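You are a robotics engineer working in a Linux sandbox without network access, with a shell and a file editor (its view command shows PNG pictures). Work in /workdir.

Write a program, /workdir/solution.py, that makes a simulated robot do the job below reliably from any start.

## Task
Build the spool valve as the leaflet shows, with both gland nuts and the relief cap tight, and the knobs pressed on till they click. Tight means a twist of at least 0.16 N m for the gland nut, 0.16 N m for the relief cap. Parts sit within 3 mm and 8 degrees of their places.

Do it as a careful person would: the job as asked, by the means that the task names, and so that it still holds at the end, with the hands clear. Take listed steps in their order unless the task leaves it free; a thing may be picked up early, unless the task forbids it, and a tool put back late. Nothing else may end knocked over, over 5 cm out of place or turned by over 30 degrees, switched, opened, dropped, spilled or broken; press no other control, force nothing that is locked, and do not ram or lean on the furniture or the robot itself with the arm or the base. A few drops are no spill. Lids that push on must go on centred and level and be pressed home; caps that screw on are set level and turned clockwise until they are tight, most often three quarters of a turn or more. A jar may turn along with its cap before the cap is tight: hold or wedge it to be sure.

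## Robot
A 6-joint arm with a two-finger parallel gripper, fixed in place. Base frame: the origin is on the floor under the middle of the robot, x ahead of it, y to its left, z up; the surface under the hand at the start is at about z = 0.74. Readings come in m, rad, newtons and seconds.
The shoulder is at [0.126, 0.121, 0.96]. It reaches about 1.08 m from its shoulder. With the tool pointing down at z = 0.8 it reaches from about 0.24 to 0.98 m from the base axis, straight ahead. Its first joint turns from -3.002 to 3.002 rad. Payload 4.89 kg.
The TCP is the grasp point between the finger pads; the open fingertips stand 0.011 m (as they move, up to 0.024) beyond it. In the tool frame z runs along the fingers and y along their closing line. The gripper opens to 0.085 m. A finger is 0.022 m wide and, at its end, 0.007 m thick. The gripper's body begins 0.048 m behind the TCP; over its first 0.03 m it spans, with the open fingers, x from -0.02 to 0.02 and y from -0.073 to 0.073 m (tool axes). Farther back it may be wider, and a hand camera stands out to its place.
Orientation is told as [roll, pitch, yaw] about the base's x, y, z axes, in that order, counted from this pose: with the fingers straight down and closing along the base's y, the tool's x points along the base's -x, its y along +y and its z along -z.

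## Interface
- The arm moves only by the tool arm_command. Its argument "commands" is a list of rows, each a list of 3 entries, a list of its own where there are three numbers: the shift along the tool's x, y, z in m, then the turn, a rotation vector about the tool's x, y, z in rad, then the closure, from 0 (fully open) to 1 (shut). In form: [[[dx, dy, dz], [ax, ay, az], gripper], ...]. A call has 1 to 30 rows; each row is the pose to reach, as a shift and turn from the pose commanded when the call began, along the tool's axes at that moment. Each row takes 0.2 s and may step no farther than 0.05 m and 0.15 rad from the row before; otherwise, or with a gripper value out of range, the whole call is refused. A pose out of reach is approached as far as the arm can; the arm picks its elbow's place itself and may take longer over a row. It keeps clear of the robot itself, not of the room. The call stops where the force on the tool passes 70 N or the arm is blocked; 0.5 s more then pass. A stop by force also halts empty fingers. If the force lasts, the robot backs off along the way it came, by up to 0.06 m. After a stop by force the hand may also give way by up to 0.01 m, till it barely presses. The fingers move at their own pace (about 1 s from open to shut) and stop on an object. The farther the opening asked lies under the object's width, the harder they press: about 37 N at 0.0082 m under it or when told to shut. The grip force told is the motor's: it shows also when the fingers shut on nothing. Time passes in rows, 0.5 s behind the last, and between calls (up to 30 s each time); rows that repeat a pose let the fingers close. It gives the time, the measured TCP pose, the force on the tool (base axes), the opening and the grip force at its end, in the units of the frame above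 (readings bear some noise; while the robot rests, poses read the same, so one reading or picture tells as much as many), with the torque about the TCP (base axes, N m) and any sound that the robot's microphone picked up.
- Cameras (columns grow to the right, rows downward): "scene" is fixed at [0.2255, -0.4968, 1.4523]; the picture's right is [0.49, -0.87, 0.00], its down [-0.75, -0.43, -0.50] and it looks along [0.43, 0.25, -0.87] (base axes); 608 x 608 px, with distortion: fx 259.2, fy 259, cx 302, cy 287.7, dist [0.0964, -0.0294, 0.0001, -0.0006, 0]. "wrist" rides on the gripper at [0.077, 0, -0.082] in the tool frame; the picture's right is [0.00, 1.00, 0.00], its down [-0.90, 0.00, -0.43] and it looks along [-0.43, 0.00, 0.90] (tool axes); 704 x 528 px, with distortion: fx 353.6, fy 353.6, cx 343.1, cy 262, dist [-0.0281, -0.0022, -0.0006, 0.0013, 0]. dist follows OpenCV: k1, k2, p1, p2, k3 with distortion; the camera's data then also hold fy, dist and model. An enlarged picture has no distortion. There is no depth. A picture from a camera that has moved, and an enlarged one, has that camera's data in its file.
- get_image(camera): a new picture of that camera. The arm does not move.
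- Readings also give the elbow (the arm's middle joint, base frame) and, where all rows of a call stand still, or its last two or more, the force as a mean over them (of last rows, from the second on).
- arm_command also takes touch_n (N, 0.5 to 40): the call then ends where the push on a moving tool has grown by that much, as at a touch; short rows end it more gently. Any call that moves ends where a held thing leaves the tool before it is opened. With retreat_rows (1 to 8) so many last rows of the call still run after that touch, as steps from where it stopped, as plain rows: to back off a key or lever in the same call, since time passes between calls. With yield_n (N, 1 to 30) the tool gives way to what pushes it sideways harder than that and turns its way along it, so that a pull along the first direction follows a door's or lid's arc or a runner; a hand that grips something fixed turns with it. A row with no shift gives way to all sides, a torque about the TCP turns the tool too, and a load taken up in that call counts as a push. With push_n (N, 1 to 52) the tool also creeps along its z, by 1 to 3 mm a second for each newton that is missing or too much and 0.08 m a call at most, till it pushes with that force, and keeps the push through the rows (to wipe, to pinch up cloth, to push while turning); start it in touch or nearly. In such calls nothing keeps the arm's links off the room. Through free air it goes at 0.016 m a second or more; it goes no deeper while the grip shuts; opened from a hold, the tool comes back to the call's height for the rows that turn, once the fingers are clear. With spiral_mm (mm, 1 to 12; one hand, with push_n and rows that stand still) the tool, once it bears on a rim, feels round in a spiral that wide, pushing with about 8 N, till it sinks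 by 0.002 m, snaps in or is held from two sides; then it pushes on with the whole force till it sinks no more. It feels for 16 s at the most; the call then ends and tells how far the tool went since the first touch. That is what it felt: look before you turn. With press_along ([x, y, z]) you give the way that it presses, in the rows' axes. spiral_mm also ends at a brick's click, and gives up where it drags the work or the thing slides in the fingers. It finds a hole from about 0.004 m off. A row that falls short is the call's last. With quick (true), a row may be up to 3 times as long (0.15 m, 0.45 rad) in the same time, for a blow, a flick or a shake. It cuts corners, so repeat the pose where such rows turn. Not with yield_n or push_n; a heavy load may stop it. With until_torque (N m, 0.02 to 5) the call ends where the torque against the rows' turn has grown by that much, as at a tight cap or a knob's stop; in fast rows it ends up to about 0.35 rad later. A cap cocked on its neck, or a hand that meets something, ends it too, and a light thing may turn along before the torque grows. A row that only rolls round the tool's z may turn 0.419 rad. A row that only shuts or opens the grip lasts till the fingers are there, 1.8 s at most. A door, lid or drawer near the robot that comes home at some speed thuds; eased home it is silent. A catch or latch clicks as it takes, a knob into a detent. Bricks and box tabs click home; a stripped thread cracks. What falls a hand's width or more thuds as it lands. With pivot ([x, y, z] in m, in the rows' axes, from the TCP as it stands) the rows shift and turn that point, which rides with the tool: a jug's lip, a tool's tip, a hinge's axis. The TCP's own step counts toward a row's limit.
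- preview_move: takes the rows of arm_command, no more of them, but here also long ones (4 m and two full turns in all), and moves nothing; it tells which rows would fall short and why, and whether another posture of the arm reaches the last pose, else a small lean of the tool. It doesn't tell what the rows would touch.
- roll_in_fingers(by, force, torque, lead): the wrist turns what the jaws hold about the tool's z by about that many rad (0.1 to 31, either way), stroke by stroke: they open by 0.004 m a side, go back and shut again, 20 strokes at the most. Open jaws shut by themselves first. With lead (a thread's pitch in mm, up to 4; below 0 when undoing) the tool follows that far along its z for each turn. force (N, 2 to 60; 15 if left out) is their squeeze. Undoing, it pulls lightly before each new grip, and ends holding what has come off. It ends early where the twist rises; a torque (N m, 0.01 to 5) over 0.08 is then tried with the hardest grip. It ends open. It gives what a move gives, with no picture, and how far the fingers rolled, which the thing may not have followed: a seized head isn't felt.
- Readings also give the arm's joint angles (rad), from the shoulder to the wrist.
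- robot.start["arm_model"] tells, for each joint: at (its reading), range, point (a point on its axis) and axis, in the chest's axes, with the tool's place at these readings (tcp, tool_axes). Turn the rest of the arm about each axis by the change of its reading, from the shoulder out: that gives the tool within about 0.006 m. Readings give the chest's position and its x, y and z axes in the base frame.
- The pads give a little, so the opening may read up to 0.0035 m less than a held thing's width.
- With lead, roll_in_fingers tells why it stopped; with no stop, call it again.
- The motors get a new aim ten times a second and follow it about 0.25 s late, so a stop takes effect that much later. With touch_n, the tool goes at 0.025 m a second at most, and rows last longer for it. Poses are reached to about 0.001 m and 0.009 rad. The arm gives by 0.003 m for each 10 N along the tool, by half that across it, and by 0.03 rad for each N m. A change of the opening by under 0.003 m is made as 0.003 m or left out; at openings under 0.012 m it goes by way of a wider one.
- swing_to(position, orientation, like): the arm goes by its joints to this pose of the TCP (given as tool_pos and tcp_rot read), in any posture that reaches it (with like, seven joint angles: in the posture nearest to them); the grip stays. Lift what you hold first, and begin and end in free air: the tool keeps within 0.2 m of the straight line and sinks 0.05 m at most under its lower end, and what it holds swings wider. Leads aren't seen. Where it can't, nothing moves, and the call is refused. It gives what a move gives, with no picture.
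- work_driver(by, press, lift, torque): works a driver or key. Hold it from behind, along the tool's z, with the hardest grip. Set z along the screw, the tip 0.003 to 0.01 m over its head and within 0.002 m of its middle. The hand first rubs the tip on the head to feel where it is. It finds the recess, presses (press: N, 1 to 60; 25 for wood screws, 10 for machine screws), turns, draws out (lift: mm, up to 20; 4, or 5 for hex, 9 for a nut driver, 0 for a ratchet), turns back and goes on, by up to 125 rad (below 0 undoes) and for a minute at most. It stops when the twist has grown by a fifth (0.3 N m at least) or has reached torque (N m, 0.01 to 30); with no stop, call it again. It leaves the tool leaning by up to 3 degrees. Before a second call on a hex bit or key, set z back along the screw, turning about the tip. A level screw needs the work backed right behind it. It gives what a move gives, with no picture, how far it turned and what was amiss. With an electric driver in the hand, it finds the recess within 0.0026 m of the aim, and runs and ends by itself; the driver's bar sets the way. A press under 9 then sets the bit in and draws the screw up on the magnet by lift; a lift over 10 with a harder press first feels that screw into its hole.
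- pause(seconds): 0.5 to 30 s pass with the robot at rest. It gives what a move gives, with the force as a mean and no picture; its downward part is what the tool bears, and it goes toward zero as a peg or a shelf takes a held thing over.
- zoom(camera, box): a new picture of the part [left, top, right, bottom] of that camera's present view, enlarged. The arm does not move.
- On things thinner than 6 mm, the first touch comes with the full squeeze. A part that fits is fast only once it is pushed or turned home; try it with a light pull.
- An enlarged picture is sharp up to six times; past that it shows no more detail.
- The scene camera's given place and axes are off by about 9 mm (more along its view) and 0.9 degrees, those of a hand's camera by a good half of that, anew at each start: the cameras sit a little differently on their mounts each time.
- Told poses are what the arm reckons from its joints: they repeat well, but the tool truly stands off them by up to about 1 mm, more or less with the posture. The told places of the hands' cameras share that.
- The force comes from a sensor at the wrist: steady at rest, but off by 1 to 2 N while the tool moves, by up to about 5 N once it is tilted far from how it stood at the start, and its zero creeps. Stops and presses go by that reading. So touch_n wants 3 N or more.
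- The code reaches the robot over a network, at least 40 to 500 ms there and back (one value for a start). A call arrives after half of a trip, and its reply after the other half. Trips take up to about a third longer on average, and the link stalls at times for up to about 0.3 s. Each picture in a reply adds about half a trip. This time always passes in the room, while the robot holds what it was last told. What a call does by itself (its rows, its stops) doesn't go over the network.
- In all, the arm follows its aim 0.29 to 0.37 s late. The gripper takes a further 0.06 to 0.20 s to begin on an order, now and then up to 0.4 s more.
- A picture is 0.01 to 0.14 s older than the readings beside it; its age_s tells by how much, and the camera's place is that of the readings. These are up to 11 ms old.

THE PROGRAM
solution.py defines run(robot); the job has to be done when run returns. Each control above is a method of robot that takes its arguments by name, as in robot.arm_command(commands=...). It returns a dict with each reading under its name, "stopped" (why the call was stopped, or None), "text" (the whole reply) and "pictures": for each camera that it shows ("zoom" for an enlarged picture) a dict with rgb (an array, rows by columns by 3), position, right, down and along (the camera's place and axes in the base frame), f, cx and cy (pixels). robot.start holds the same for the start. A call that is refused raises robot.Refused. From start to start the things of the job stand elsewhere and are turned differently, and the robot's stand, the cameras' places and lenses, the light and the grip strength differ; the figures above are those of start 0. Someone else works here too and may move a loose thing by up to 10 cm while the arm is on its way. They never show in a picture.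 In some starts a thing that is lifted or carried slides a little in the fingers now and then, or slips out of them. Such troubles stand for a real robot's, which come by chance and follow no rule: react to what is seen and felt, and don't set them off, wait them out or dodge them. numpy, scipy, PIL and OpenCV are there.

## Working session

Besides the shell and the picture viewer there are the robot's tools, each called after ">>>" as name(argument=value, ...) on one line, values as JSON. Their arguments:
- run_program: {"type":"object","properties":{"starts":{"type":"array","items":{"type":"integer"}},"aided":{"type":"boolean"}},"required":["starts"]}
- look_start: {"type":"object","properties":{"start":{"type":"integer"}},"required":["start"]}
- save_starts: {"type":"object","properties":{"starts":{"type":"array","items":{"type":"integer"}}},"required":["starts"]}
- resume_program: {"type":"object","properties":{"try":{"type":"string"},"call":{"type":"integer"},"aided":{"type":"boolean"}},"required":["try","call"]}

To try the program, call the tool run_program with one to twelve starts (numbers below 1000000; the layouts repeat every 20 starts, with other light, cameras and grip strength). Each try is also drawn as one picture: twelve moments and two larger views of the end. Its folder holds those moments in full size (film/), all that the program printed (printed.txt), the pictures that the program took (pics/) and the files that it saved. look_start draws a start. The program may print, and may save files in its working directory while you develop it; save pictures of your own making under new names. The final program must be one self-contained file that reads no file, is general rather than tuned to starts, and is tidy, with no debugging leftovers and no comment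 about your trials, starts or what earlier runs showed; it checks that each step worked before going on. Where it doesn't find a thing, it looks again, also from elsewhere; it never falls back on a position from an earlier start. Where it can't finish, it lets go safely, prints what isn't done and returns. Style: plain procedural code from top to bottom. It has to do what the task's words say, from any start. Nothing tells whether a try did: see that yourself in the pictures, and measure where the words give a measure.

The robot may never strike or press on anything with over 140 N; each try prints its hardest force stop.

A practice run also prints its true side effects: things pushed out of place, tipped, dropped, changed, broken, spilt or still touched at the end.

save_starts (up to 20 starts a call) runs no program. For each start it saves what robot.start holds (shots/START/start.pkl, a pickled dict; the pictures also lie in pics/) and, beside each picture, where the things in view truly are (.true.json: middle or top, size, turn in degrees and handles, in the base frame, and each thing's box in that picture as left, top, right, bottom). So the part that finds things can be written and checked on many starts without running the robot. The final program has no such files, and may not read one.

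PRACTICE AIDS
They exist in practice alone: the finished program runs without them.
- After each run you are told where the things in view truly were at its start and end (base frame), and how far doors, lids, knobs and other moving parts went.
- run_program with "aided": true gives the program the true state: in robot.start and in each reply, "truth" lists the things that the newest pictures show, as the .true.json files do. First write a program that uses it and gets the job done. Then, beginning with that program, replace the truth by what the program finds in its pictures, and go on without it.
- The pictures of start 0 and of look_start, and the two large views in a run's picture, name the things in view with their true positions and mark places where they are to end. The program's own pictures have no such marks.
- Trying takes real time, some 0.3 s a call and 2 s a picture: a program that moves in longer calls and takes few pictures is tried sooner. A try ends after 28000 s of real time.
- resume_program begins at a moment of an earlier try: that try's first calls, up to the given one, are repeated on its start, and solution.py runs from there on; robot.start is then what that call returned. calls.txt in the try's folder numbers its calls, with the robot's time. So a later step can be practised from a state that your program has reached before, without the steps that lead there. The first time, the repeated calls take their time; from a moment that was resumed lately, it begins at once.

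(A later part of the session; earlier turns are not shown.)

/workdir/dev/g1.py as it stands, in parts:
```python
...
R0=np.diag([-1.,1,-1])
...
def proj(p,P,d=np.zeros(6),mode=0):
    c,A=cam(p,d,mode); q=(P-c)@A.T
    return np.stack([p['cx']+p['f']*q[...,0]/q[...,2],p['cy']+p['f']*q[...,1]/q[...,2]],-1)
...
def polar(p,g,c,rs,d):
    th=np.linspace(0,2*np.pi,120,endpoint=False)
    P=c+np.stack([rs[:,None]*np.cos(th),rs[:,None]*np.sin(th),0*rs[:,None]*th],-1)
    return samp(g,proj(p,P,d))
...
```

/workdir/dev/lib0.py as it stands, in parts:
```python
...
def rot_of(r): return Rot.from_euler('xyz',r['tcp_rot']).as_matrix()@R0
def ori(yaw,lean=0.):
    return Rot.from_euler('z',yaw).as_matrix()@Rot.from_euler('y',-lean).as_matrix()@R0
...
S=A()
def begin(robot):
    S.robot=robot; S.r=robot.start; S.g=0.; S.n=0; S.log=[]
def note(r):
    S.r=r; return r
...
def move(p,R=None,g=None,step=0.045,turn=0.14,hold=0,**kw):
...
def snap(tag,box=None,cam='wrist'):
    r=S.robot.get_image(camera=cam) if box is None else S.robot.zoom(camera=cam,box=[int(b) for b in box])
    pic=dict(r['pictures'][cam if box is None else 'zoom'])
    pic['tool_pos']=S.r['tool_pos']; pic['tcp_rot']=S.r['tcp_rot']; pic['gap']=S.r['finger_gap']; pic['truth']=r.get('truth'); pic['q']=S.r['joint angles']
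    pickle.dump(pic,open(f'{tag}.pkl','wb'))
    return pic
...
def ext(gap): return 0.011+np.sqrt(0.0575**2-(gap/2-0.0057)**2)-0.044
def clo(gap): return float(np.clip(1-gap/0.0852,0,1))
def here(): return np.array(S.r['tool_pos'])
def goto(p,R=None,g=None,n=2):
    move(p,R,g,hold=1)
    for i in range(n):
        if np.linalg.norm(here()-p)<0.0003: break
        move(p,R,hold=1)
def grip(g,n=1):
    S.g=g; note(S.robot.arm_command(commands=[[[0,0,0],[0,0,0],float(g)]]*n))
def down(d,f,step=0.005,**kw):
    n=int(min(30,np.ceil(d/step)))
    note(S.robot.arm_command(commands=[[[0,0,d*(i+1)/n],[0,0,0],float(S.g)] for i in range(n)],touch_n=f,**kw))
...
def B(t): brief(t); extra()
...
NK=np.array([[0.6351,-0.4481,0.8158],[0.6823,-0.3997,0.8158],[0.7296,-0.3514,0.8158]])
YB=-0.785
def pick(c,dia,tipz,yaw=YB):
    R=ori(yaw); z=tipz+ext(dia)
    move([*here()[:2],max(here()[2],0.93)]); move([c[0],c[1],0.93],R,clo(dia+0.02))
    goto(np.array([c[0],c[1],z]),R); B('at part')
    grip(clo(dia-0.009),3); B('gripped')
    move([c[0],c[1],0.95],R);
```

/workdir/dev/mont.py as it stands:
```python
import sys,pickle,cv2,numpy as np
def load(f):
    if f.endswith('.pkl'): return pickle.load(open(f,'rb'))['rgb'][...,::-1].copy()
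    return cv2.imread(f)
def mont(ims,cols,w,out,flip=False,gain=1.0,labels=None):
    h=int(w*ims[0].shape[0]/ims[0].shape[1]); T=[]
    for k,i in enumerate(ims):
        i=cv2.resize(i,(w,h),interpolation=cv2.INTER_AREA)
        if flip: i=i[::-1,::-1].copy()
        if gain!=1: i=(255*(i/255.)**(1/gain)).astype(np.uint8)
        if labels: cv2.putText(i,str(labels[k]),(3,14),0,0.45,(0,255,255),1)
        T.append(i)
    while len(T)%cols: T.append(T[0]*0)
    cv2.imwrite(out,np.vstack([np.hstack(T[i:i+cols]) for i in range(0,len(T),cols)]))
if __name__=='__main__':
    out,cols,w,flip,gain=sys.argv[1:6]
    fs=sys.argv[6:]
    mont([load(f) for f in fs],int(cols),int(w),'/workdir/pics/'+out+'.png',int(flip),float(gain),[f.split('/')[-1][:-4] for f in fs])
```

```bash
cd /workdir; grep -v "^  " runs/006_start0/printed.txt | head -4 | cut -c1-120; cat runs/006_start0/calls.txt | tail -3; python3 dev/mont.py t 2 704 0 1.4 runs/006_start0/h*.pkl
```

```text
gap 4.6 [0.5303, -0.3095, 0.7753] [-0.002, -0.003, -0.784] F [-0.1, 0.1, 0.6] T [0.0, 0.0, 0.01] gap 0.0852 0.0 stop Non
touch 8.2 [0.5303, -0.3099, 0.7503] [0.0, -0.003, -0.784] F [0.1, 0.2, 0.8] T [-0.02, 0.0, 0.01] gap 0.0852 0.6 stop sto
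gap 10.3 [0.5301, -0.3096, 0.7747] [0.0, -0.003, -0.784] F [-0.2, -0.2, -0.3] T [0.01, -0.03, -0.02] gap 0.0504 0.1 stop
touch 12.9 [0.5301, -0.3097, 0.7603] [0.0, -0.002, -0.784] F [0.1, -0.8, 0.8] T [0.08, -0.01, 0.0] gap 0.0504 0.1 stop s
28 49.1 s arm_command
29 50.7 s arm_command
30 50.9 s zoom
```

View /workdir/pics/t.png

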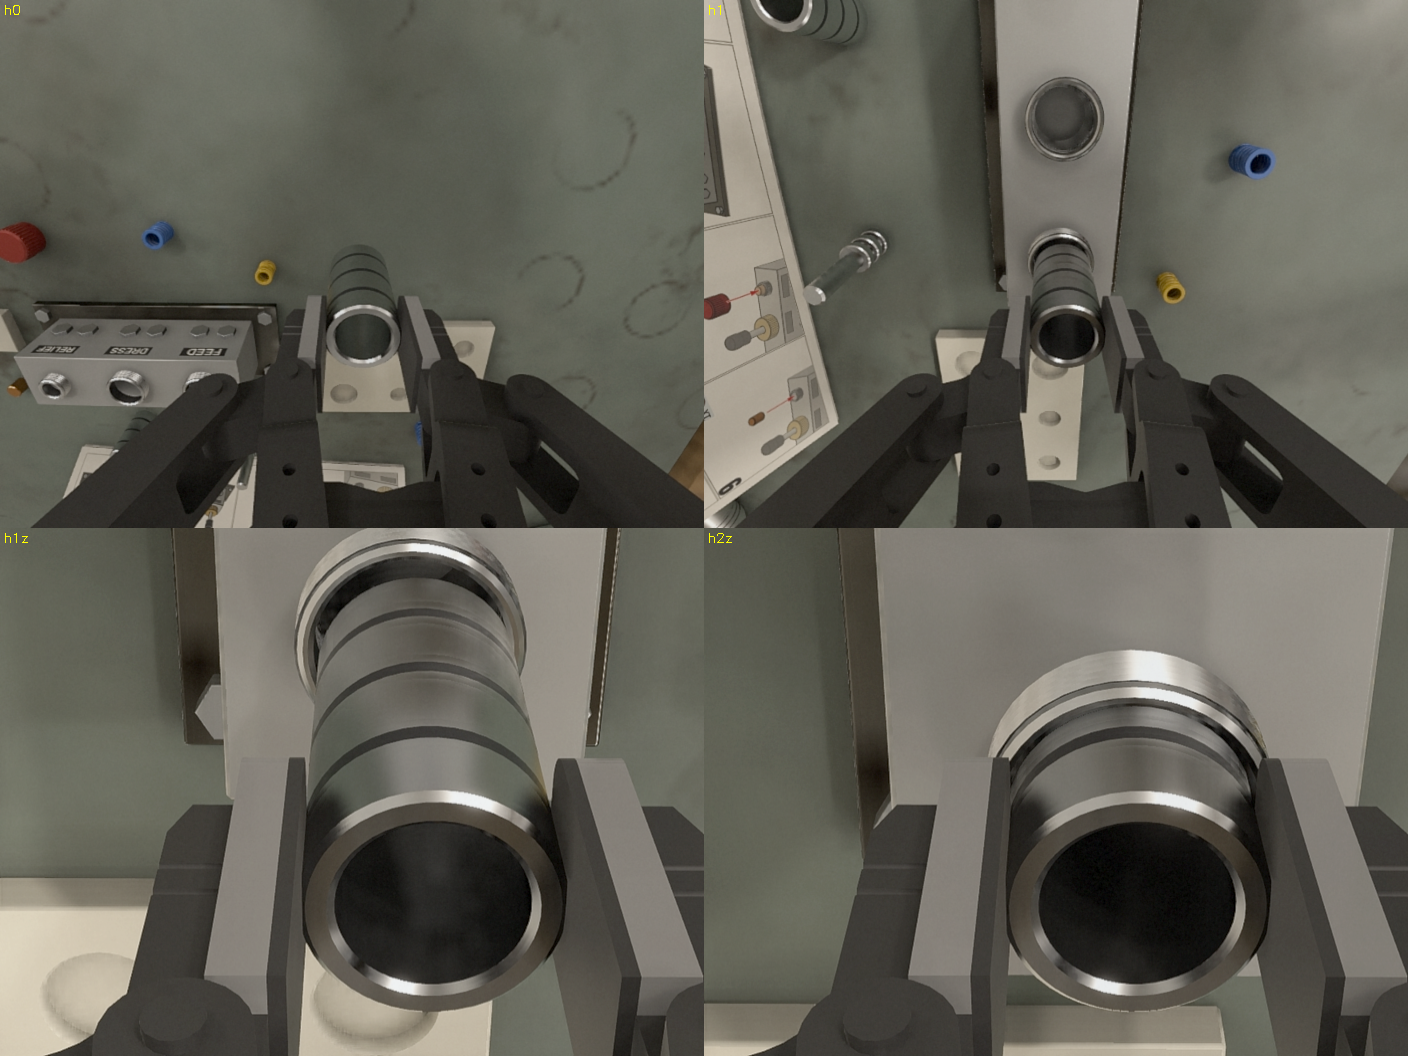

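```bash
cd /workdir/dev; cat >> lib0.py <<'E'
def brief(tag=''):
    r=S.r
    print(tag,r['clock'],r['tool_pos'],r['tcp_rot'],'F',r['contact_force'],'T',r['wrist_torque'],'gap',r['finger_gap'],r['grip_force'],(r['stopped'] or '')[:48])
def extra():
    ks=('stopped','text','clock','tool_pos','tcp_rot','contact_force','wrist_torque','finger_gap','grip_force','joint angles','elbow','chest position','chest axes','pictures','truth',"joints allow a turn about the tool's z of",'mean force')
    e={k:v for k,v in S.r.items() if k not in ks and not k.startswith('stopped in')}
    if e: print('     ',e)
def resume(robot,g):
    begin(robot); S.g=g; note(robot.pause(seconds=0.5))
RB=ori(YB+np.pi/2)
ZB=[240,230,440,380]
def over(k,z):
    move([*NK[k][:2],0.95],RB); goto(np.array([*NK[k][:2],z]),RB); B('above')
def tr(name):
    for t in S.r.get('truth',[]):
        if name in t['name']: print('   ',t)
E
cat > e5.py <<'E'
def run(robot):
    resume(robot,clo(0.019))
    grip(clo(0.038),3); B('open'); snap('a0',ZB)
    move(here()+[0,0,0.025]); snap('a1',ZB)
    grip(1,2); down(0.04,15); B('pressed'); 
    move(here()+[0,0,0.04]); p=snap('a2',[240,150,440,300]); print([t for t in p['truth'] if 'sleeve' in t['name']])
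    pick([0.615,-0.294],0.018,0.762-0.009)
    over(2,0.8158+0.013+ext(0.018)+0.003); snap('a3',ZB)
    down(0.015,5,0.002); B('down'); grip(clo(0.028),3); move(here()+[0,0,0.04]);  p=snap('a4',[240,150,440,300]); print([t for t in p['truth'] if 'spool spring' in t['name']])
    pick([0.764,-0.209],0.012,0.819-0.025)
    over(2,0.8158+0.054+ext(0.012)+0.003); snap('a5',[240,200,440,420])
    for i in range(6):
        down(0.008,5,0.002); B('down')
        if S.r['stopped']: break
    grip(clo(0.024),3); move(here()+[0,0,0.04]);  p=snap('a6',[200,130,480,340]); print([t for t in p['truth'] if 'stemmed' in t['name']])
    pick([0.403,-0.639],0.042,0.743)
    snap('a7',[220,220,480,415])
    over(2,0.865+ext(0.042)+0.003+0.003); snap('a8',[220,220,480,415])
    for i in range(8):
        down(0.008,5,0.002); B('down')
        if S.r['stopped']: break
    snap('a9',[220,220,480,415])
E
cat lib0.py e5.py > ../solution.py
```

```text
(no output)
```

>>> resume_program(try="006_start0", call=29, aided=true)

```text
start 0: the program ran to its end; ended at 140 s after 61 calls; force stops 0; side effects: sv nut0 is still touched; picture: runs/007_start0/film.png
truly, at the start (base frame, m): valve sleeve middle [0.712, -0.147, 0.768], turned 147.0 degrees; spool spring middle [0.615, -0.294, 0.751], turned -78.0 degrees; stemmed spool middle [0.764, -0.209, 0.779], turned 173.0 degrees; valve sleeve middle [0.735, -0.523, 0.768], turned 73.0 degrees; spool spring middle [0.981, -0.288, 0.751], turned -180.0 degrees; stemmed spool middle [0.837, -0.43, 0.779], turned -155.0 degrees; steel ball middle [0.362, -0.421, 0.748], turned -17.0 degrees; relief spring middle [0.707, -0.255, 0.75], turned 48.0 degrees; bronze plunger middle [0.6, -0.58, 0.748], turned -101.0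 degrees; gland nut middle [0.403, -0.639, 0.747], turned 167.0 degrees; spool knob middle [0.487, -0.713, 0.753], turned 175.0 degrees; gland nut middle [0.33, -0.545, 0.747], turned 49.0 degrees; spool knob middle [0.278, -0.635, 0.753], turned 115.0 degrees; relief cap middle [0.526, -0.393, 0.752], turned -85.0 degrees
truly, at the end (base frame, m): spool spring middle [0.733, -0.349, 0.823], turned 1.0 degrees; stemmed spool middle [0.594, -0.214, 0.75], turned 118.0 degrees; valve sleeve middle [0.735, -0.523, 0.768], turned 73.0 degrees; spool spring middle [0.981, -0.288, 0.751], turned -180.0 degrees; stemmed spool middle [0.837, -0.43, 0.779], turned -155.0 degrees; steel ball middle [0.362, -0.421, 0.748], turned -17.0 degrees; relief spring middle [0.707, -0.255, 0.75], turned 48.0 degrees; bronze plunger middle [0.6, -0.58, 0.748], turned -101.0 degrees; gland nut middle [0.73, -0.352, 0.836], turned -103.0 degrees; spool knob middle [0.487, -0.713, 0.753], turned 175.0 degrees; gland nut middle [0.33, -0.545, 0.747], turned 49.0 degrees; spool knob middle [0.278, -0.635, 0.753], turned 115.0 degrees; relief cap middle [0.526, -0.393, 0.752], turned -85.0 degrees; spool board middle [0.888, -0.244, 0.746], turned -135.0 degrees; leaflet middle [0.924, -0.561, 0.873], turned -139.0 degrees; relief board middle [0.511, -0.556, 0.746], turned -135.0 degrees
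p 0.0184 27.5 
above 80.4 [0.7289, -0.352, 0.8561] [0.003, 0.003, 0.789] F [-0.6, -0.4, 0.3] T [0.05, -0.1, 0.01] gap 0.0184 26.8 
down 82.2 [0.729, -0.3521, 0.8548] [0.003, 0.003, 0.789] F [-0.2, -0.9, 1.2] T [0.09, -0.08, 0.02] gap 0.0184 27.0 stopped in row 4: the force on the tool changed 
[{'name': 'spool spring', 'centre': [0.733, -0.349, 0.823], 'size': [0.018, 0.018, 0.022], 'yaw': 3.0, 'tilt': 36, 'foot_top_z': [0.807, 0.839]}, {'name': 'spool spring', 'centre': [0.981, -0.288, 0.751], 'size': [0.018, 0.018, 0.022], 'yaw': -180.0, 'tilt': 0, 'foot_top_z': [0.74, 0.762]}]
at part 93.4 [0.7647, -0.2089, 0.8185] [-0.007, -0.002, -0.785] F [-0.3, 0.1, 0.3] T [0.0, -0.07, 0.01] gap 0.0324 0.1 
gripped 95.4 [0.7647, -0.2089, 0.8186] [-0.007, -0.002, -0.785] F [-0.1, -0.1, 0.3] T [0.01, -0.04, 0.0] gap 0.012 30.6 
above 103.9 [0.7297, -0.3517, 0.8949] [-0.003, 0.0, 0.789] F [-1.4, -3.7, 16.6] T [-0.15, -0.05, 0.01] gap 0.0116 29.8 
down 105.5 [0.7299, -0.3509, 0.8949] [0.003, -0.002, 0.789] F [-0.1, -1.1, 2.2] T [-0.02, -0.11, 0.01] gap 0.0116 29.8 stopped in row 3: the force on the tool changed 
[{'name': 'stemmed spool', 'centre': [0.594, -0.214, 0.75], 'size': [0.02, 0.02, 0.079], 'yaw': 118.0, 'tilt': 90, 'foot_top_z': [0.737, 0.764]}, {'name': 'stemmed spool', 'centre': [0.837, -0.43, 0.779], 'size': [0.02, 0.02, 0.079], 'yaw': -155.0, 'tilt': 0, 'foot_top_z': [0.74, 0.819]}]
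at part 118.9 [0.4027, -0.6393, 0.7654] [0.0, 0.0, -0.785] F [-0.5, 0.1, 0.0] T [-0.03, -0.07, -0.02] gap 0.062 0.1 
gripped 121.0 [0.4027, -0.6392, 0.7655] [-0.002, -0.009, -0.786] F [0.0, -0.4, 0.6] T [0.03, -0.05, -0.02] gap 0.042 30.6 
above 130.2 [0.7298, -0.3518, 0.8935] [0.003, 0.003, 0.78] F [0.0, 0.1, -0.3] T [-0.01, -0.04, 0.0] gap 0.042 31.0 
down 132.0 [0.73, -0.3518, 0.8852] [0.002, 0.003, 0.78] F [-0.2, 0.0, -0.5] T [0.0, -0.09, 0.02] gap 0.042 31.4 
down 133.6 [0.7299, -0.3519, 0.8776] [0.003, 0.003, 0.78] F [0.0, -0.5, -0.3] T [0.07, -0.02, 0.02] gap 0.042 31.1 
down 135.3 [0.7299, -0.3517, 0.8696] [0.003, 0.003, 0.78] F [-0.2, -0.2, -0.4] T [0.01, -0.06, -0.01] gap 0.042 30.8 
down 136.9 [0.7301, -0.3517, 0.8616] [0.003, 0.003, 0.78] F [0.0, -0.2, -0.2] T [0.02, 0.01, 0.02] gap 0.042 30.8 
down 138.5 [0.7304, -0.3519, 0.8544] [0.002, 0.003, 0.78] F [-0.5, 0.2, 1.7] T [0.0, -0.08, 0.01] gap 0.042 30.5 
down 139.8 [0.7302, -0.3516, 0.8542] [0.003, 0.003, 0.78] F [0.5, -0.4, 1.3] T [0.03, -0.04, 0.0] gap 0.042 30.8 stopped in row 3: the force on the tool changed
```

```bash
cd /workdir; head -7 runs/007_start0/printed.txt | cut -c1-350;  python3 dev/mont.py t 3 500 0 1.4 runs/007_start0/a[0-5].pkl
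```

```text
open 53.5 [0.7291, -0.3509, 0.8443] [0.002, 0.0, 0.789] F [-0.2, -0.3, 0.1] T [0.04, -0.05, 0.01] gap 0.038 0.1 
pressed 59.4 [0.7296, -0.351, 0.8406] [0.002, 0.0, 0.789] F [0.0, 0.1, 1.6] T [-0.01, -0.04, 0.0] gap 0.0 26.9 stopped in row 8: the force on the tool changed 
[{'name': 'valve sleeve', 'centre': [0.73, -0.351, 0.79], 'size': [0.028, 0.028, 0.056], 'yaw': -126.0, 'tilt': 0, 'foot_top_z': [0.762, 0.817]}, {'name': 'valve sleeve', 'centre': [0.735, -0.523, 0.768], 'size': [0.028, 0.028, 0.056], 'yaw': 73.0, 'tilt': 0, 'foot_top_z': [0.74, 0.795]}]
at part 69.4 [0.6157, -0.2935, 0.7777] [0.002, 0.007, -0.785] F [-0.2, 0.1, 0.4] T [0.0, -0.05, 0.0] gap 0.038 0.0 
gripped 71.5 [0.6156, -0.2936, 0.7778] [0.002, 0.007, -0.785] F [-0.3, 0.1, 0.4] T [-0.02, -0.06, 0.0] gap 0.0184 27.5 
above 80.4 [0.7289, -0.352, 0.8561] [0.003, 0.003, 0.789] F [-0.6, -0.4, 0.3] T [0.05, -0.1, 0.01] gap 0.0184 26.8 
down 82.2 [0.729, -0.3521, 0.8548] [0.003, 0.003, 0.789] F [-0.2, -0.9, 1.2] T [0.09, -0.08, 0.02] gap 0.0184 27.0 stopped in row 4: the force on the tool changed 
```

View /workdir/pics/t.png

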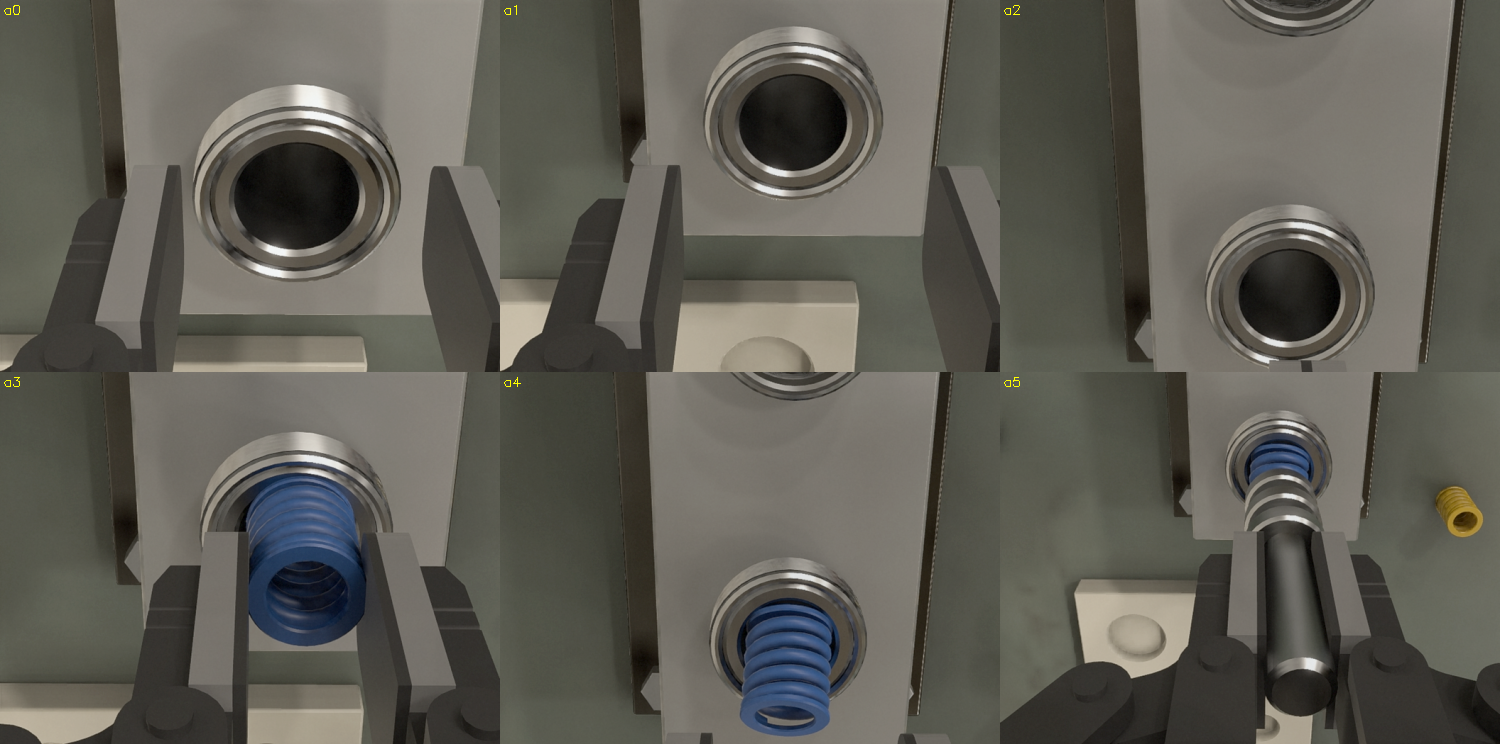

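```bash
cd /workdir/dev; cat > e6.py <<'E'
def rel(d,n=1,w=(0,0,0)):
    note(S.robot.arm_command(commands=[[list(map(float,d)),list(map(float,w)),float(S.g)]]*n))
def run(robot):
    begin(robot)
    move([0.72,-0.35,0.9],RB,hold=2); p0=here(); R=rot_of(S.r); acc=np.zeros(3)
    def show(t):
        print(t,(acc*1000).round(1),'err',((R.T@(here()-p0)-acc)*1000).round(1),S.r['tcp_rot'])
    for d in [(0,0,0)]*2+[(.3,0,0)]*4+[(-.3,0,0)]*4+[(0,.3,0)]*4+[(0,-.3,0)]*4+[(0,0,3)]*4+[(0,0,-12),(0,0,12),(0,0,-12),(5,0,0),(-5,0,0),(0,5,0),(0,-5,0)]:
        d=np.array(d)/1000; acc+=d; rel(d,2); show('m')
    note(robot.pause(seconds=2)); show('p')
E
cat lib0.py e6.py > ../solution.py
```

```text
(no output)
```

>>> run_program(starts=[0])

```text
start 0: the program ran to its end; ended at 41 s after 31 calls; force stops 0; side effects: none; picture: runs/008_start0/film.png
truly, at the start (base frame, m): valve sleeve middle [0.712, -0.147, 0.768], turned 147.0 degrees; spool spring middle [0.615, -0.294, 0.751], turned -78.0 degrees; stemmed spool middle [0.764, -0.209, 0.779], turned 173.0 degrees; valve sleeve middle [0.735, -0.523, 0.768], turned 73.0 degrees; spool spring middle [0.981, -0.288, 0.751], turned -180.0 degrees; stemmed spool middle [0.837, -0.43, 0.779], turned -155.0 degrees; steel ball middle [0.362, -0.421, 0.748], turned -17.0 degrees; relief spring middle [0.707, -0.255, 0.75], turned 48.0 degrees; bronze plunger middle [0.6, -0.58, 0.748], turned -101.0 degrees; gland nut middle [0.403, -0.639, 0.747], turned 167.0 degrees; spool knob middle [0.487, -0.713, 0.753], turned 175.0 degrees; gland nut middle [0.33, -0.545, 0.747], turned 49.0 degrees; spool knob middle [0.278, -0.635, 0.753], turned 115.0 degrees; relief cap middle [0.526, -0.393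, 0.752], turned -85.0 degrees
truly, at the end (base frame, m): valve sleeve middle [0.712, -0.147, 0.768], turned 147.0 degrees; spool spring middle [0.615, -0.294, 0.751], turned -78.0 degrees; stemmed spool middle [0.764, -0.209, 0.779], turned 173.0 degrees; valve sleeve middle [0.735, -0.523, 0.768], turned 73.0 degrees; stemmed spool middle [0.837, -0.43, 0.779], turned -155.0 degrees; steel ball middle [0.362, -0.421, 0.748], turned -17.0 degrees; relief spring middle [0.707, -0.255, 0.75], turned 48.0 degrees; bronze plunger middle [0.6, -0.58, 0.748], turned -101.0 degrees; gland nut middle [0.403, -0.639, 0.747], turned 167.0 degrees; spool knob middle [0.487, -0.713, 0.753], turned 175.0 degrees; gland nut middle [0.33, -0.545, 0.747], turned 49.0 degrees; spool knob middle [0.278, -0.635, 0.753], turned 115.0 degrees; relief cap middle [0.526, -0.393, 0.752], turned -85.0 degrees; spool board middle [0.888, -0.244, 0.746], turned -135.0 degrees; leaflet middle [0.924, -0.561, 0.873], turned -139.0 degrees; relief board middle [0.511, -0.556, 0.746], turned -135.0 degrees
m [0. 0. 0.] err [-0.2  0.1 -0.2] [-0.002, 0.002, 0.785]
m [0. 0. 0.] err [-0.2  0.1 -0.2] [-0.002, 0.002, 0.785]
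m [0.3 0.  0. ] err [-0.5  0.1 -0.2] [-0.002, 0.002, 0.785]
m [0.6 0.  0. ] err [ 0.2  0.4 -0.3] [-0.002, 0.002, 0.785]
m [0.9 0.  0. ] err [-0.2  0.4 -0.3] [-0.002, 0.002, 0.785]
m [1.2 0.  0. ] err [-0.5  0.4 -0.3] [-0.002, 0.002, 0.785]
m [0.9 0.  0. ] err [-0.2  0.4 -0.3] [-0.002, 0.002, 0.785]
m [0.6 0.  0. ] err [ 0.1  0.4 -0.3] [-0.002, 0.002, 0.785]
m [0.3 0.  0. ] err [ 0.4  0.4 -0.3] [-0.002, 0.002, 0.785]
m [0. 0. 0.] err [-0.3  0.3 -0.1] [-0.002, 0.002, 0.785]
m [0.  0.3 0. ] err [-0.2 -0.1 -0.2] [-0.002, 0.002, 0.785]
m [0.  0.6 0. ] err [-0.4  0.5 -0.1] [-0.002, 0.002, 0.785]
m [0.  0.9 0. ] err [-0.4  0.2 -0.1] [-0.002, 0.002, 0.785]
m [0.  1.2 0. ] err [-0.4 -0.1 -0.1] [-0.002, 0.002, 0.785]
m [0.  0.9 0. ] err [-0.4  0.2 -0.1] [-0.002, 0.002, 0.785]
m [0.  0.6 0. ] err [-0.4  0.5 -0.1] [-0.002, 0.002, 0.785]
m [0.  0.3 0. ] err [-0.4  0.8 -0.1] [-0.002, 0.002, 0.785]
m [0. 0. 0.] err [-0.3  0.3 -0.1] [-0.002, 0.002, 0.785]
m [0. 0. 3.] err [-0.3  0.  -0. ] [-0.002, 0.002, 0.785]
m [0. 0. 6.] err [-0.3  0.  -0.1] [-0.002, 0.002, 0.785]
m [0. 0. 9.] err [-0.2  0.3 -0.4] [-0.002, 0.002, 0.785]
m [ 0.  0. 12.] err [-0.2  0.4 -0.3] [-0.002, 0.002, 0.785]
m [0. 0. 0.] err [ 0.   0.3 -0.5] [-0.002, 0.002, 0.785]
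m [ 0.  0. 12.] err [-0.1  0.5 -0.1] [-0.002, 0.002, 0.785]
m [0. 0. 0.] err [-0.2  0.4 -0. ] [-0.002, 0.002, 0.785]
m [5. 0. 0.] err [-0.1  0.6  0.2] [-0.002, 0.002, 0.785]
m [0. 0. 0.] err [ 0.1  0.3 -0. ] [-0.002, 0.002, 0.785]
m [0. 5. 0.] err [-0.5  0.4 -0.2] [-0.002, 0.002, 0.785]
m [0. 0. 0.] err [0.4 0.4 0. ] [-0.002, 0.002, 0.785]
p [0. 0. 0.] err [ 0.3  0.4 -0.2] [-0.002, 0.002, 0.785]
```

```bash
cd /workdir/dev; cat > e7.py <<'E'
def rel(d,n=1,w=(0,0,0)):
    note(S.robot.arm_command(commands=[[list(map(float,d)),list(map(float,w)),float(S.g)]]*n))
def run(robot):
    begin(robot)
    move([0.7296,-0.3514,0.9],RB,hold=2); acc=np.zeros(3); k=0
    for d in [(0,0,0)]*2+[(.3,0,0)]*3+[(-.3,0,0)]*3+[(0,.3,0)]*3+[(0,-.3,0)]*3+[(0,0,-40),(0,0,40),(30,0,0),(-30,0,0),(-30,0,0),(30,0,0),(0,30,0),(0,-30,0),(0,-30,0),(0,30,0)]:
        d=np.array(d)/1000; acc+=d; rel(d,2)
        if np.linalg.norm(acc)<0.005:
            p=snap(f'p{k:02d}',[290,160,410,280]); p['acc']=acc.copy(); pickle.dump(p,open(f'p{k:02d}.pkl','wb')); k+=1
E
cat lib0.py e7.py > ../solution.py
```

```text
(no output)
```

>>> run_program(starts=[0])

```text
start 0: the program ran to its end; ended at 37 s after 44 calls; force stops 0; side effects: none; picture: runs/009_start0/film.png
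truly, at the start (base frame, m): valve sleeve middle [0.712, -0.147, 0.768], turned 147.0 degrees; spool spring middle [0.615, -0.294, 0.751], turned -78.0 degrees; stemmed spool middle [0.764, -0.209, 0.779], turned 173.0 degrees; valve sleeve middle [0.735, -0.523, 0.768], turned 73.0 degrees; spool spring middle [0.981, -0.288, 0.751], turned -180.0 degrees; stemmed spool middle [0.837, -0.43, 0.779], turned -155.0 degrees; steel ball middle [0.362, -0.421, 0.748], turned -17.0 degrees; relief spring middle [0.707, -0.255, 0.75], turned 48.0 degrees; bronze plunger middle [0.6, -0.58, 0.748], turned -101.0 degrees; gland nut middle [0.403, -0.639, 0.747], turned 167.0 degrees; spool knob middle [0.487, -0.713, 0.753], turned 175.0 degrees; gland nut middle [0.33, -0.545, 0.747], turned 49.0 degrees; spool knob middle [0.278, -0.635, 0.753], turned 115.0 degrees; relief cap middle [0.526, -0.393, 0.752], turned -85.0 degrees
truly, at the end (base frame, m): valve sleeve middle [0.712, -0.147, 0.768], turned 147.0 degrees; spool spring middle [0.615, -0.294, 0.751], turned -78.0 degrees; stemmed spool middle [0.764, -0.209, 0.779], turned 173.0 degrees; valve sleeve middle [0.735, -0.523, 0.768], turned 73.0 degrees; spool spring middle [0.981, -0.288, 0.751], turned -180.0 degrees; stemmed spool middle [0.837, -0.43, 0.779], turned -155.0 degrees; steel ball middle [0.362, -0.421, 0.748], turned -17.0 degrees; relief spring middle [0.707, -0.255, 0.75], turned 48.0 degrees; bronze plunger middle [0.6, -0.58, 0.748], turned -101.0 degrees; gland nut middle [0.403, -0.639, 0.747], turned 167.0 degrees; spool knob middle [0.487, -0.713, 0.753], turned 175.0 degrees; gland nut middle [0.33, -0.545, 0.747], turned 49.0 degrees; spool knob middle [0.278, -0.635, 0.753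], turned 115.0 degrees; relief cap middle [0.526, -0.393, 0.752], turned -85.0 degrees; spool board middle [0.888, -0.244, 0.746], turned -135.0 degrees; leaflet middle [0.924, -0.561, 0.873], turned -139.0 degrees
```

```bash
cd /workdir/dev; cat > g3.py <<'E'
from g1 import *
import glob
V=[pickle.load(open(f,'rb')) for f in sorted(glob.glob('../runs/009_start0/p*.pkl'))]
d,N=pickle.load(open('cal0.pkl','rb')); N[:,2]=0.817
R=Rot.from_euler('z',0.785).as_matrix()@R0
c0=None
for p in V:
    g=cv2.cvtColor(p['rgb'],cv2.COLOR_RGB2GRAY).astype(np.float32)
    rs=np.arange(0.0147,0.0163,0.0001)
    sc=lambda x:-np.sum(np.abs(np.diff(polar(V[0],g,N[2]+[x[0],x[1],0],rs,d),axis=0)).mean(1)**2)
    if c0 is None:
        xs=np.linspace(-.002,.002,21); b=min((sc((x,y)),x,y) for x in xs for y in xs)[1:]; 
    else: b=c0-(R@p['acc'])[:2]
    r=minimize(sc,b,method='Nelder-Mead',options=dict(xatol=1e-6,initial_simplex=np.array(b)+np.array([[0,0],[1e-4,0],[0,1e-4]])))
    if c0 is None: c0=r.x
    f=lambda v:(R.T@v*1000).round(2)
    print((p['acc']*1000).round(1),'img',f(np.r_[c0-r.x,0])[:2],'tool',f(np.array(p['tool_pos'])-V[0]['tool_pos']),'cam',f(p['position']-V[0]['position']),f(p['along']-V[0]['along']))
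E
python3 g3.py
```

```text
[0. 0. 0.] img [0. 0.] tool [0. 0. 0.] cam [0. 0. 0.] [0. 0. 0.]
[0. 0. 0.] img [ 0. -0.] tool [-0.07  0.07  0.  ] cam [0. 0. 0.] [0.07 0.07 0.  ]
[0.3 0.  0. ] img [0.22 0.31] tool [0. 0. 0.] cam [0. 0. 0.] [0.07 0.07 0.  ]
[0.6 0.  0. ] img [ 0.7 -0. ] tool [-0.07  0.07  0.  ] cam [0. 0. 0.] [0.07 0.07 0.  ]
[0.9 0.  0. ] img [1.18 0.55] tool [ 1.13  0.42 -0.1 ] cam [0.99 0.14 0.1 ] [0.07 0.07 0.  ]
[0.6 0.  0. ] img [0.95 0.24] tool [1.13 0.42 0.  ] cam [0.99 0.14 0.1 ] [0.   0.14 0.  ]
[0.3 0.  0. ] img [0.43 0.21] tool [ 0.35  0.35 -0.1 ] cam [ 0.21  0.21 -0.2 ] [-0.21 -0.07 -0.1 ]
[0. 0. 0.] img [0.4 0.2] tool [ 0.42  0.28 -0.1 ] cam [ 0.21  0.21 -0.2 ] [-0.21 -0.07 -0.1 ]
[0.  0.3 0. ] img [0.34 0.21] tool [ 0.35  0.35 -0.1 ] cam [ 0.21  0.21 -0.2 ] [-0.14 -0.14 -0.1 ]
[0.  0.6 0. ] img [0.02 1.04] tool [-0.14  1.27 -0.2 ] cam [ 0.07  1.06 -0.2 ] [-0.07 -0.07 -0.1 ]
[0.  0.9 0. ] img [0.11 1.09] tool [-0.07  1.34 -0.1 ] cam [ 0.07  1.06 -0.2 ] [-0.07 -0.07 -0.1 ]
[0.  0.6 0. ] img [0.04 0.94] tool [-0.07  1.34 -0.2 ] cam [ 0.14  1.13 -0.2 ] [-0.07 -0.07 -0.1 ]
[0.  0.3 0. ] img [0.18 1.2 ] tool [-0.07  1.34 -0.2 ] cam [ 0.14  1.13 -0.2 ] [-0.07 -0.07 -0.1 ]
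[0. 0. 0.] img [0.22 0.  ] tool [ 0.35  0.21 -0.2 ] cam [ 0.21  0.07 -0.1 ] [0.07 0.21 0.  ]
[0. 0. 0.] img [0.32 0.33] tool [0.21 0.35 0.  ] cam [ 0.21  0.35 -0.1 ] [ 0.07  0.07 -0.1 ]
[0. 0. 0.] img [0.2  0.02] tool [0.07 0.35 0.4 ] cam [0.   0.14 0.2 ] [0.28 0.28 0.1 ]
[0. 0. 0.] img [ 0.21 -0.07] tool [ 0.28  0.42 -0.2 ] cam [ 0.28  0.28 -0.1 ] [-0.14 -0.14 -0.1 ]
[0. 0. 0.] img [0.08 0.12] tool [0.07 0.21 0.  ] cam [ 0.07  0.21 -0.1 ] [ 0.    0.28 -0.1 ]
[0. 0. 0.] img [-0.21  0.22] tool [-0.49  0.35 -0.2 ] cam [-0.49  0.07 -0.1 ] [-0.   -0.28 -0.1 ]
```

```bash
cd /workdir/dev; cat > g3.py <<'E'
from g1 import *
import glob
V=[pickle.load(open(f,'rb')) for f in sorted(glob.glob('../runs/009_start0/p*.pkl'))]
d,N=pickle.load(open('cal0.pkl','rb')); N[:,2]=0.817
R=Rot.from_euler('z',0.785).as_matrix()@R0
xs=np.arange(-0.02,0.02,0.0001)
P=N[2]+xs[None,:,None]*R[:,0]+xs[:,None,None]*R[:,1]
uv=proj(V[0],P,d).astype(np.float32)
I=[cv2.GaussianBlur(cv2.remap(cv2.cvtColor(p['rgb'],cv2.COLOR_RGB2GRAY).astype(np.float32),uv[...,0],uv[...,1],cv2.INTER_LINEAR),(0,0),2) for p in V]
for p,i in zip(V,I):
    W=np.array([[1,0,-p['acc'][0]*1e4],[0,1,-p['acc'][1]*1e4]],np.float32)
    cc,W=cv2.findTransformECC(I[0],i,W,cv2.MOTION_TRANSLATION,(3,100,1e-6))
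    f=lambda v:(R.T@v*1000).round(2)
    print((p['acc']*1000).round(1),'img',(-W[:,2]/10).round(2),round(cc,3),'tool',f(np.array(p['tool_pos'])-V[0]['tool_pos']),'cam',f(p['position']-V[0]['position']))
E
python3 g3.py
```

```text
[0. 0. 0.] img [ 0. -0.] 1.0 tool [0. 0. 0.] cam [0. 0. 0.]
[0. 0. 0.] img [0. 0.] 1.0 tool [-0.07  0.07  0.  ] cam [0. 0. 0.]
[0.3 0.  0. ] img [ 0.01 -0.  ] 1.0 tool [0. 0. 0.] cam [0. 0. 0.]
[0.6 0.  0. ] img [-0.01  0.01] 1.0 tool [-0.07  0.07  0.  ] cam [0. 0. 0.]
[0.9 0.  0. ] img [0.83 0.26] 0.938 tool [ 1.13  0.42 -0.1 ] cam [0.99 0.14 0.1 ]
[0.6 0.  0. ] img [0.8  0.28] 0.941 tool [1.13 0.42 0.  ] cam [0.99 0.14 0.1 ]
[0.3 0.  0. ] img [0.26 0.04] 0.991 tool [ 0.35  0.35 -0.1 ] cam [ 0.21  0.21 -0.2 ]
[0. 0. 0.] img [0.23 0.05] 0.992 tool [ 0.42  0.28 -0.1 ] cam [ 0.21  0.21 -0.2 ]
[0.  0.3 0. ] img [0.23 0.05] 0.992 tool [ 0.35  0.35 -0.1 ] cam [ 0.21  0.21 -0.2 ]
[0.  0.6 0. ] img [-0.    0.99] 0.999 tool [-0.14  1.27 -0.2 ] cam [ 0.07  1.06 -0.2 ]
[0.  0.9 0. ] img [0.03 0.97] 0.999 tool [-0.07  1.34 -0.1 ] cam [ 0.07  1.06 -0.2 ]
[0.  0.6 0. ] img [0.03 0.99] 0.999 tool [-0.07  1.34 -0.2 ] cam [ 0.14  1.13 -0.2 ]
[0.  0.3 0. ] img [0.03 0.99] 0.999 tool [-0.07  1.34 -0.2 ] cam [ 0.14  1.13 -0.2 ]
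[0. 0. 0.] img [0.23 0.02] 0.993 tool [ 0.35  0.21 -0.2 ] cam [ 0.21  0.07 -0.1 ]
[0. 0. 0.] img [0.21 0.19] 0.994 tool [0.21 0.35 0.  ] cam [ 0.21  0.35 -0.1 ]
[0. 0. 0.] img [0.18 0.08] 0.995 tool [0.07 0.35 0.4 ] cam [0.   0.14 0.2 ]
[0. 0. 0.] img [0.25 0.21] 0.993 tool [ 0.28  0.42 -0.2 ] cam [ 0.28  0.28 -0.1 ]
[0. 0. 0.] img [0.11 0.18] 0.998 tool [0.07 0.21 0.  ] cam [ 0.07  0.21 -0.1 ]
[0. 0. 0.] img [-0.3   0.03] 0.992 tool [-0.49  0.35 -0.2 ] cam [-0.49  0.07 -0.1 ]
```

```bash
cd /workdir/dev; cat >> lib0.py <<'E'
def begin(robot):
    S.robot=robot; S.r=robot.start; S.g=0.; S.p=np.array(S.r['tool_pos']); S.R=rot_of(S.r)
def blend(k,kr=None):
    S.p=S.p+k*(np.array(S.r['tool_pos'])-S.p)
    S.R=Rot.from_rotvec((k if kr is None else kr)*Rot.from_matrix(rot_of(S.r)@S.R.T).as_rotvec()).as_matrix()@S.R
def move(p,R=None,g=None,step=0.045,turn=0.14,hold=0,**kw):
    if R is None: R=S.R
    if g is not None: S.g=g
    p=np.array(p,float)
    d=S.R.T@(p-S.p); w=Rot.from_matrix(S.R.T@R).as_rotvec()
    n=int(max(1,np.ceil(np.linalg.norm(d)/step),np.ceil(np.linalg.norm(w)/turn)))
    m=min(n,30-hold)
    rows=[[list(map(float,d*(i+1)/n)),list(map(float,w*(i+1)/n)),float(S.g)] for i in range(m)]
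    rows+= [rows[-1]]*hold
    note(S.robot.arm_command(commands=rows,**kw))
    if S.r['stopped'] or 'out of reach' in S.r['text']:
        if np.linalg.norm(w)<0.02:
            u=(p-S.p)/np.linalg.norm(p-S.p); S.p=S.p+u*(u@(here()-S.p))
        else: blend(1)
        return S.r
    S.p=S.p+S.R@d*m/n; S.R=S.R@Rot.from_rotvec(w*m/n).as_matrix()
    if m<n: return move(p,R,g,step,turn,hold,**kw)
    S.err=(here()-S.p)*1000
    if hold and not kw: blend(0.35)
    return S.r
def goto(p,R=None,g=None):
    move(p+np.array([0,0,0.012]),R,g,hold=1); move(p+np.array([0,0,0.006]),R,g,hold=1); move(p,R,hold=1); print('  err',S.err.round(1))
def down(d,f,step=0.005,**kw):
    move(S.p-[0,0,d],step=step,touch_n=f,**kw)
def up(d): move(S.p+[0,0,d])
def spiral(f,mm=3,n=2):
    note(S.robot.arm_command(commands=[[[0,0,0],[0,0,0],float(S.g)]]*n,push_n=f,spiral_mm=mm)); blend(1,0); B('spiral')
def pick(c,dia,tipz,yaw=YB):
    R=ori(yaw); z=tipz+ext(dia)
    move([*S.p[:2],max(S.p[2],0.93)]); move([c[0],c[1],0.93],R,clo(dia+0.02),hold=1)
    goto(np.array([c[0],c[1],z]),R)
    grip(clo(dia-0.009),3); B('gripped')
    move([c[0],c[1],0.95],R); 
def over(k,z,off=(0,0)):
    move([*NK[k][:2],0.95],RB,hold=1); goto(np.array([*(NK[k][:2]+off),z]),RB); B('above')
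def tr(name):
    p=snap('tmp',[200,130,480,340])
    for t in p['truth']:
        if name in t['name'] and np.hypot(*(np.array(t['centre'][:2])-S.p[:2]))<0.05: print('   ',t)
NK[:,2]=0.817
E
cat > e8.py <<'E'
def run(robot):
    resume(robot,clo(0.019))
    grip(clo(0.038),3); up(0.03)
    pick([0.615,-0.294],0.018,0.762-0.009)
    over(2,0.817+0.013+ext(0.018)+0.003,(0.0015,0.0015)); 
    down(0.013,4,0.002); B('down'); spiral(8)
    grip(clo(0.028),3); up(0.04);  tr('spring')
    pick([0.764,-0.209],0.012,0.819-0.025)
    over(2,0.817+0.054+ext(0.012)+0.003,(0.0,0.0)); snap('a5',[240,200,440,420])
    down(0.045,4,0.003); B('down'); spiral(8)
    grip(clo(0.024),3); up(0.04); tr('stemmed'); snap('a6',[200,130,480,340])
    pick([0.403,-0.639],0.042,0.743)
    snap('a7',[220,220,480,415])
    over(2,0.865+ext(0.042)+0.003+0.003); snap('a8',[220,220,480,415])
    down(0.065,4,0.003); B('down'); 
    snap('a9',[220,220,480,415]); tr('nut')
E
cat lib0.py e8.py > ../solution.py
```

```text
(no output)
```

>>> resume_program(try="006_start0", call=29, aided=true)

```text
start 0: the program ran to its end; ended at 157 s after 53 calls; force stops 0; side effects: none; picture: runs/010_start0/film.png
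truly, at the start (base frame, m): valve sleeve middle [0.712, -0.147, 0.768], turned 147.0 degrees; spool spring middle [0.615, -0.294, 0.751], turned -78.0 degrees; stemmed spool middle [0.764, -0.209, 0.779], turned 173.0 degrees; valve sleeve middle [0.735, -0.523, 0.768], turned 73.0 degrees; spool spring middle [0.981, -0.288, 0.751], turned -180.0 degrees; stemmed spool middle [0.837, -0.43, 0.779], turned -155.0 degrees; steel ball middle [0.362, -0.421, 0.748], turned -17.0 degrees; relief spring middle [0.707, -0.255, 0.75], turned 48.0 degrees; bronze plunger middle [0.6, -0.58, 0.748], turned -101.0 degrees; gland nut middle [0.403, -0.639, 0.747], turned 167.0 degrees; spool knob middle [0.487, -0.713, 0.753], turned 175.0 degrees; gland nut middle [0.33, -0.545, 0.747], turned 49.0 degrees; spool knob middle [0.278, -0.635, 0.753], turned 115.0 degrees; relief cap middle [0.526, -0.393, 0.752], turned -85.0 degrees
truly, at the end (base frame, m): valve sleeve middle [0.731, -0.351, 0.79], turned -127.0 degrees; spool spring middle [0.673, -0.213, 0.751], turned -73.0 degrees; stemmed spool middle [0.731, -0.351, 0.801], turned -98.0 degrees; valve sleeve middle [0.735, -0.523, 0.768], turned 73.0 degrees; stemmed spool middle [0.837, -0.43, 0.779], turned -155.0 degrees; steel ball middle [0.362, -0.421, 0.748], turned -17.0 degrees; relief spring middle [0.707, -0.255, 0.75], turned 48.0 degrees; bronze plunger middle [0.6, -0.58, 0.748], turned -101.0 degrees; gland nut middle [0.397, -0.644, 0.747], turned 168.0 degrees; spool knob middle [0.487, -0.713, 0.753], turned 175.0 degrees; gland nut middle [0.33, -0.545, 0.747], turned 49.0 degrees; spool knob middle [0.278, -0.635, 0.753], turned 115.0 degrees; relief cap middle [0.526, -0.393, 0.752], turned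 -85.0 degrees; spool board middle [0.888, -0.244, 0.746], turned -135.0 degrees; leaflet middle [0.924, -0.561, 0.873], turned -139.0 degrees; relief board middle [0.511, -0.556, 0.746], turned -135.0 degrees
  err [-0.2  0.6 -0.2]
gripped 65.2 [0.6148, -0.2934, 0.7772] [-0.007, -0.002, -0.785] F [-0.5, 0.1, 0.8] T [-0.01, -0.09, 0.0] gap 0.008 0.0 
  err [ 0.  0. -0.]
above 74.2 [0.7311, -0.3499, 0.8574] [-0.003, 0.003, 0.789] F [0.0, -0.1, 0.1] T [0.01, -0.02, -0.01] gap 0.008 0.0 
down 76.4 [0.7311, -0.3498, 0.8442] [-0.001, 0.002, 0.789] F [-0.4, -0.3, 0.8] T [0.05, -0.07, 0.0] gap 0.008 0.0 
spiral 94.0 [0.7328, -0.348, 0.8416] [0.0, 0.003, 0.81] F [-6.1, -3.5, 10.3] T [0.12, -0.04, 0.02] gap 0.0084 0.2 
      {'the tool went since the first touch': [0.0015, 0.0021, 0.0]}
  err [ 0.2  0.2 -1.4]
gripped 108.2 [0.7642, -0.2089, 0.8171] [0.0, 0.0, -0.785] F [-0.4, -0.6, 0.6] T [0.01, -0.03, 0.02] gap 0.012 31.5 
  err [ 0.7  0.2 -0.3]
above 116.7 [0.7303, -0.3512, 0.8982] [0.0, -0.002, 0.785] F [-0.4, -0.1, -0.2] T [0.01, -0.07, 0.01] gap 0.012 30.6 
down 120.8 [0.7301, -0.3513, 0.8531] [0.0, -0.002, 0.785] F [-0.3, 0.2, -0.1] T [-0.02, -0.07, 0.0] gap 0.012 31.4 
spiral 128.0 [0.7313, -0.3507, 0.8415] [0.0, 0.014, 0.805] F [-0.8, -0.7, 0.6] T [-0.04, -0.06, 0.0] gap 0.012 31.2 stopped in row 2: it sank and bears again, or is
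      {'the tool went since the first touch': [0.0014, 0.0005, 0.0002]}
    {'name': 'stemmed spool', 'centre': [0.731, -0.351, 0.801], 'size': [0.02, 0.02, 0.079], 'yaw': -98.0, 'tilt': 0, 'foot_top_z': [0.762, 0.841]}
  err [ 1.6 -1.9  1. ]
gripped 142.4 [0.4046, -0.6409, 0.7665] [-0.003, 0.0, -0.782] F [-0.1, -0.1, 1.0] T [0.02, -0.05, 0.0] gap 0.042 31.1 
  err [-0.4 -0.2 -0.3]
above 151.2 [0.7292, -0.3516, 0.8931] [0.002, 0.002, 0.787] F [-0.4, -0.3, 0.6] T [0.04, -0.07, 0.03] gap 0.0328 0.1 
down 156.8 [0.7296, -0.352, 0.8306] [0.002, 0.002, 0.787] F [-0.4, 0.1, 1.6] T [-0.03, -0.09, 0.02] gap 0.0328 0.0 stopped in row 22: the force on the tool changed
```

```bash
cd /workdir; cat runs/010_start0/printed.txt | cut -c1-330 | head -14; tail -3 runs/010_start0/calls.txt; python3 dev/mont.py t 3 500 0 1.4 runs/010_start0/a[5-9].pkl
```

```text
  err [-0.2  0.6 -0.2]
gripped 65.2 [0.6148, -0.2934, 0.7772] [-0.007, -0.002, -0.785] F [-0.5, 0.1, 0.8] T [-0.01, -0.09, 0.0] gap 0.008 0.0 
  err [ 0.  0. -0.]
above 74.2 [0.7311, -0.3499, 0.8574] [-0.003, 0.003, 0.789] F [0.0, -0.1, 0.1] T [0.01, -0.02, -0.01] gap 0.008 0.0 
down 76.4 [0.7311, -0.3498, 0.8442] [-0.001, 0.002, 0.789] F [-0.4, -0.3, 0.8] T [0.05, -0.07, 0.0] gap 0.008 0.0 
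spiral 94.0 [0.7328, -0.348, 0.8416] [0.0, 0.003, 0.81] F [-6.1, -3.5, 10.3] T [0.12, -0.04, 0.02] gap 0.0084 0.2 
      {'the tool went since the first touch': [0.0015, 0.0021, 0.0]}
  err [ 0.2  0.2 -1.4]
gripped 108.2 [0.7642, -0.2089, 0.8171] [0.0, 0.0, -0.785] F [-0.4, -0.6, 0.6] T [0.01, -0.03, 0.02] gap 0.012 31.5 
  err [ 0.7  0.2 -0.3]
above 116.7 [0.7303, -0.3512, 0.8982] [0.0, -0.002, 0.785] F [-0.4, -0.1, -0.2] T [0.01, -0.07, 0.01] gap 0.012 30.6 
down 120.8 [0.7301, -0.3513, 0.8531] [0.0, -0.002, 0.785] F [-0.3, 0.2, -0.1] T [-0.02, -0.07, 0.0] gap 0.012 31.4 
spiral 128.0 [0.7313, -0.3507, 0.8415] [0.0, 0.014, 0.805] F [-0.8, -0.7, 0.6] T [-0.04, -0.06, 0.0] gap 0.012 31.2 stopped in row 2: it sank and bears again, or is
      {'the tool went since the first touch': [0.0014, 0.0005, 0.0002]}
80 156.8 s arm_command
81 156.9 s zoom
82 157.2 s zoom
```

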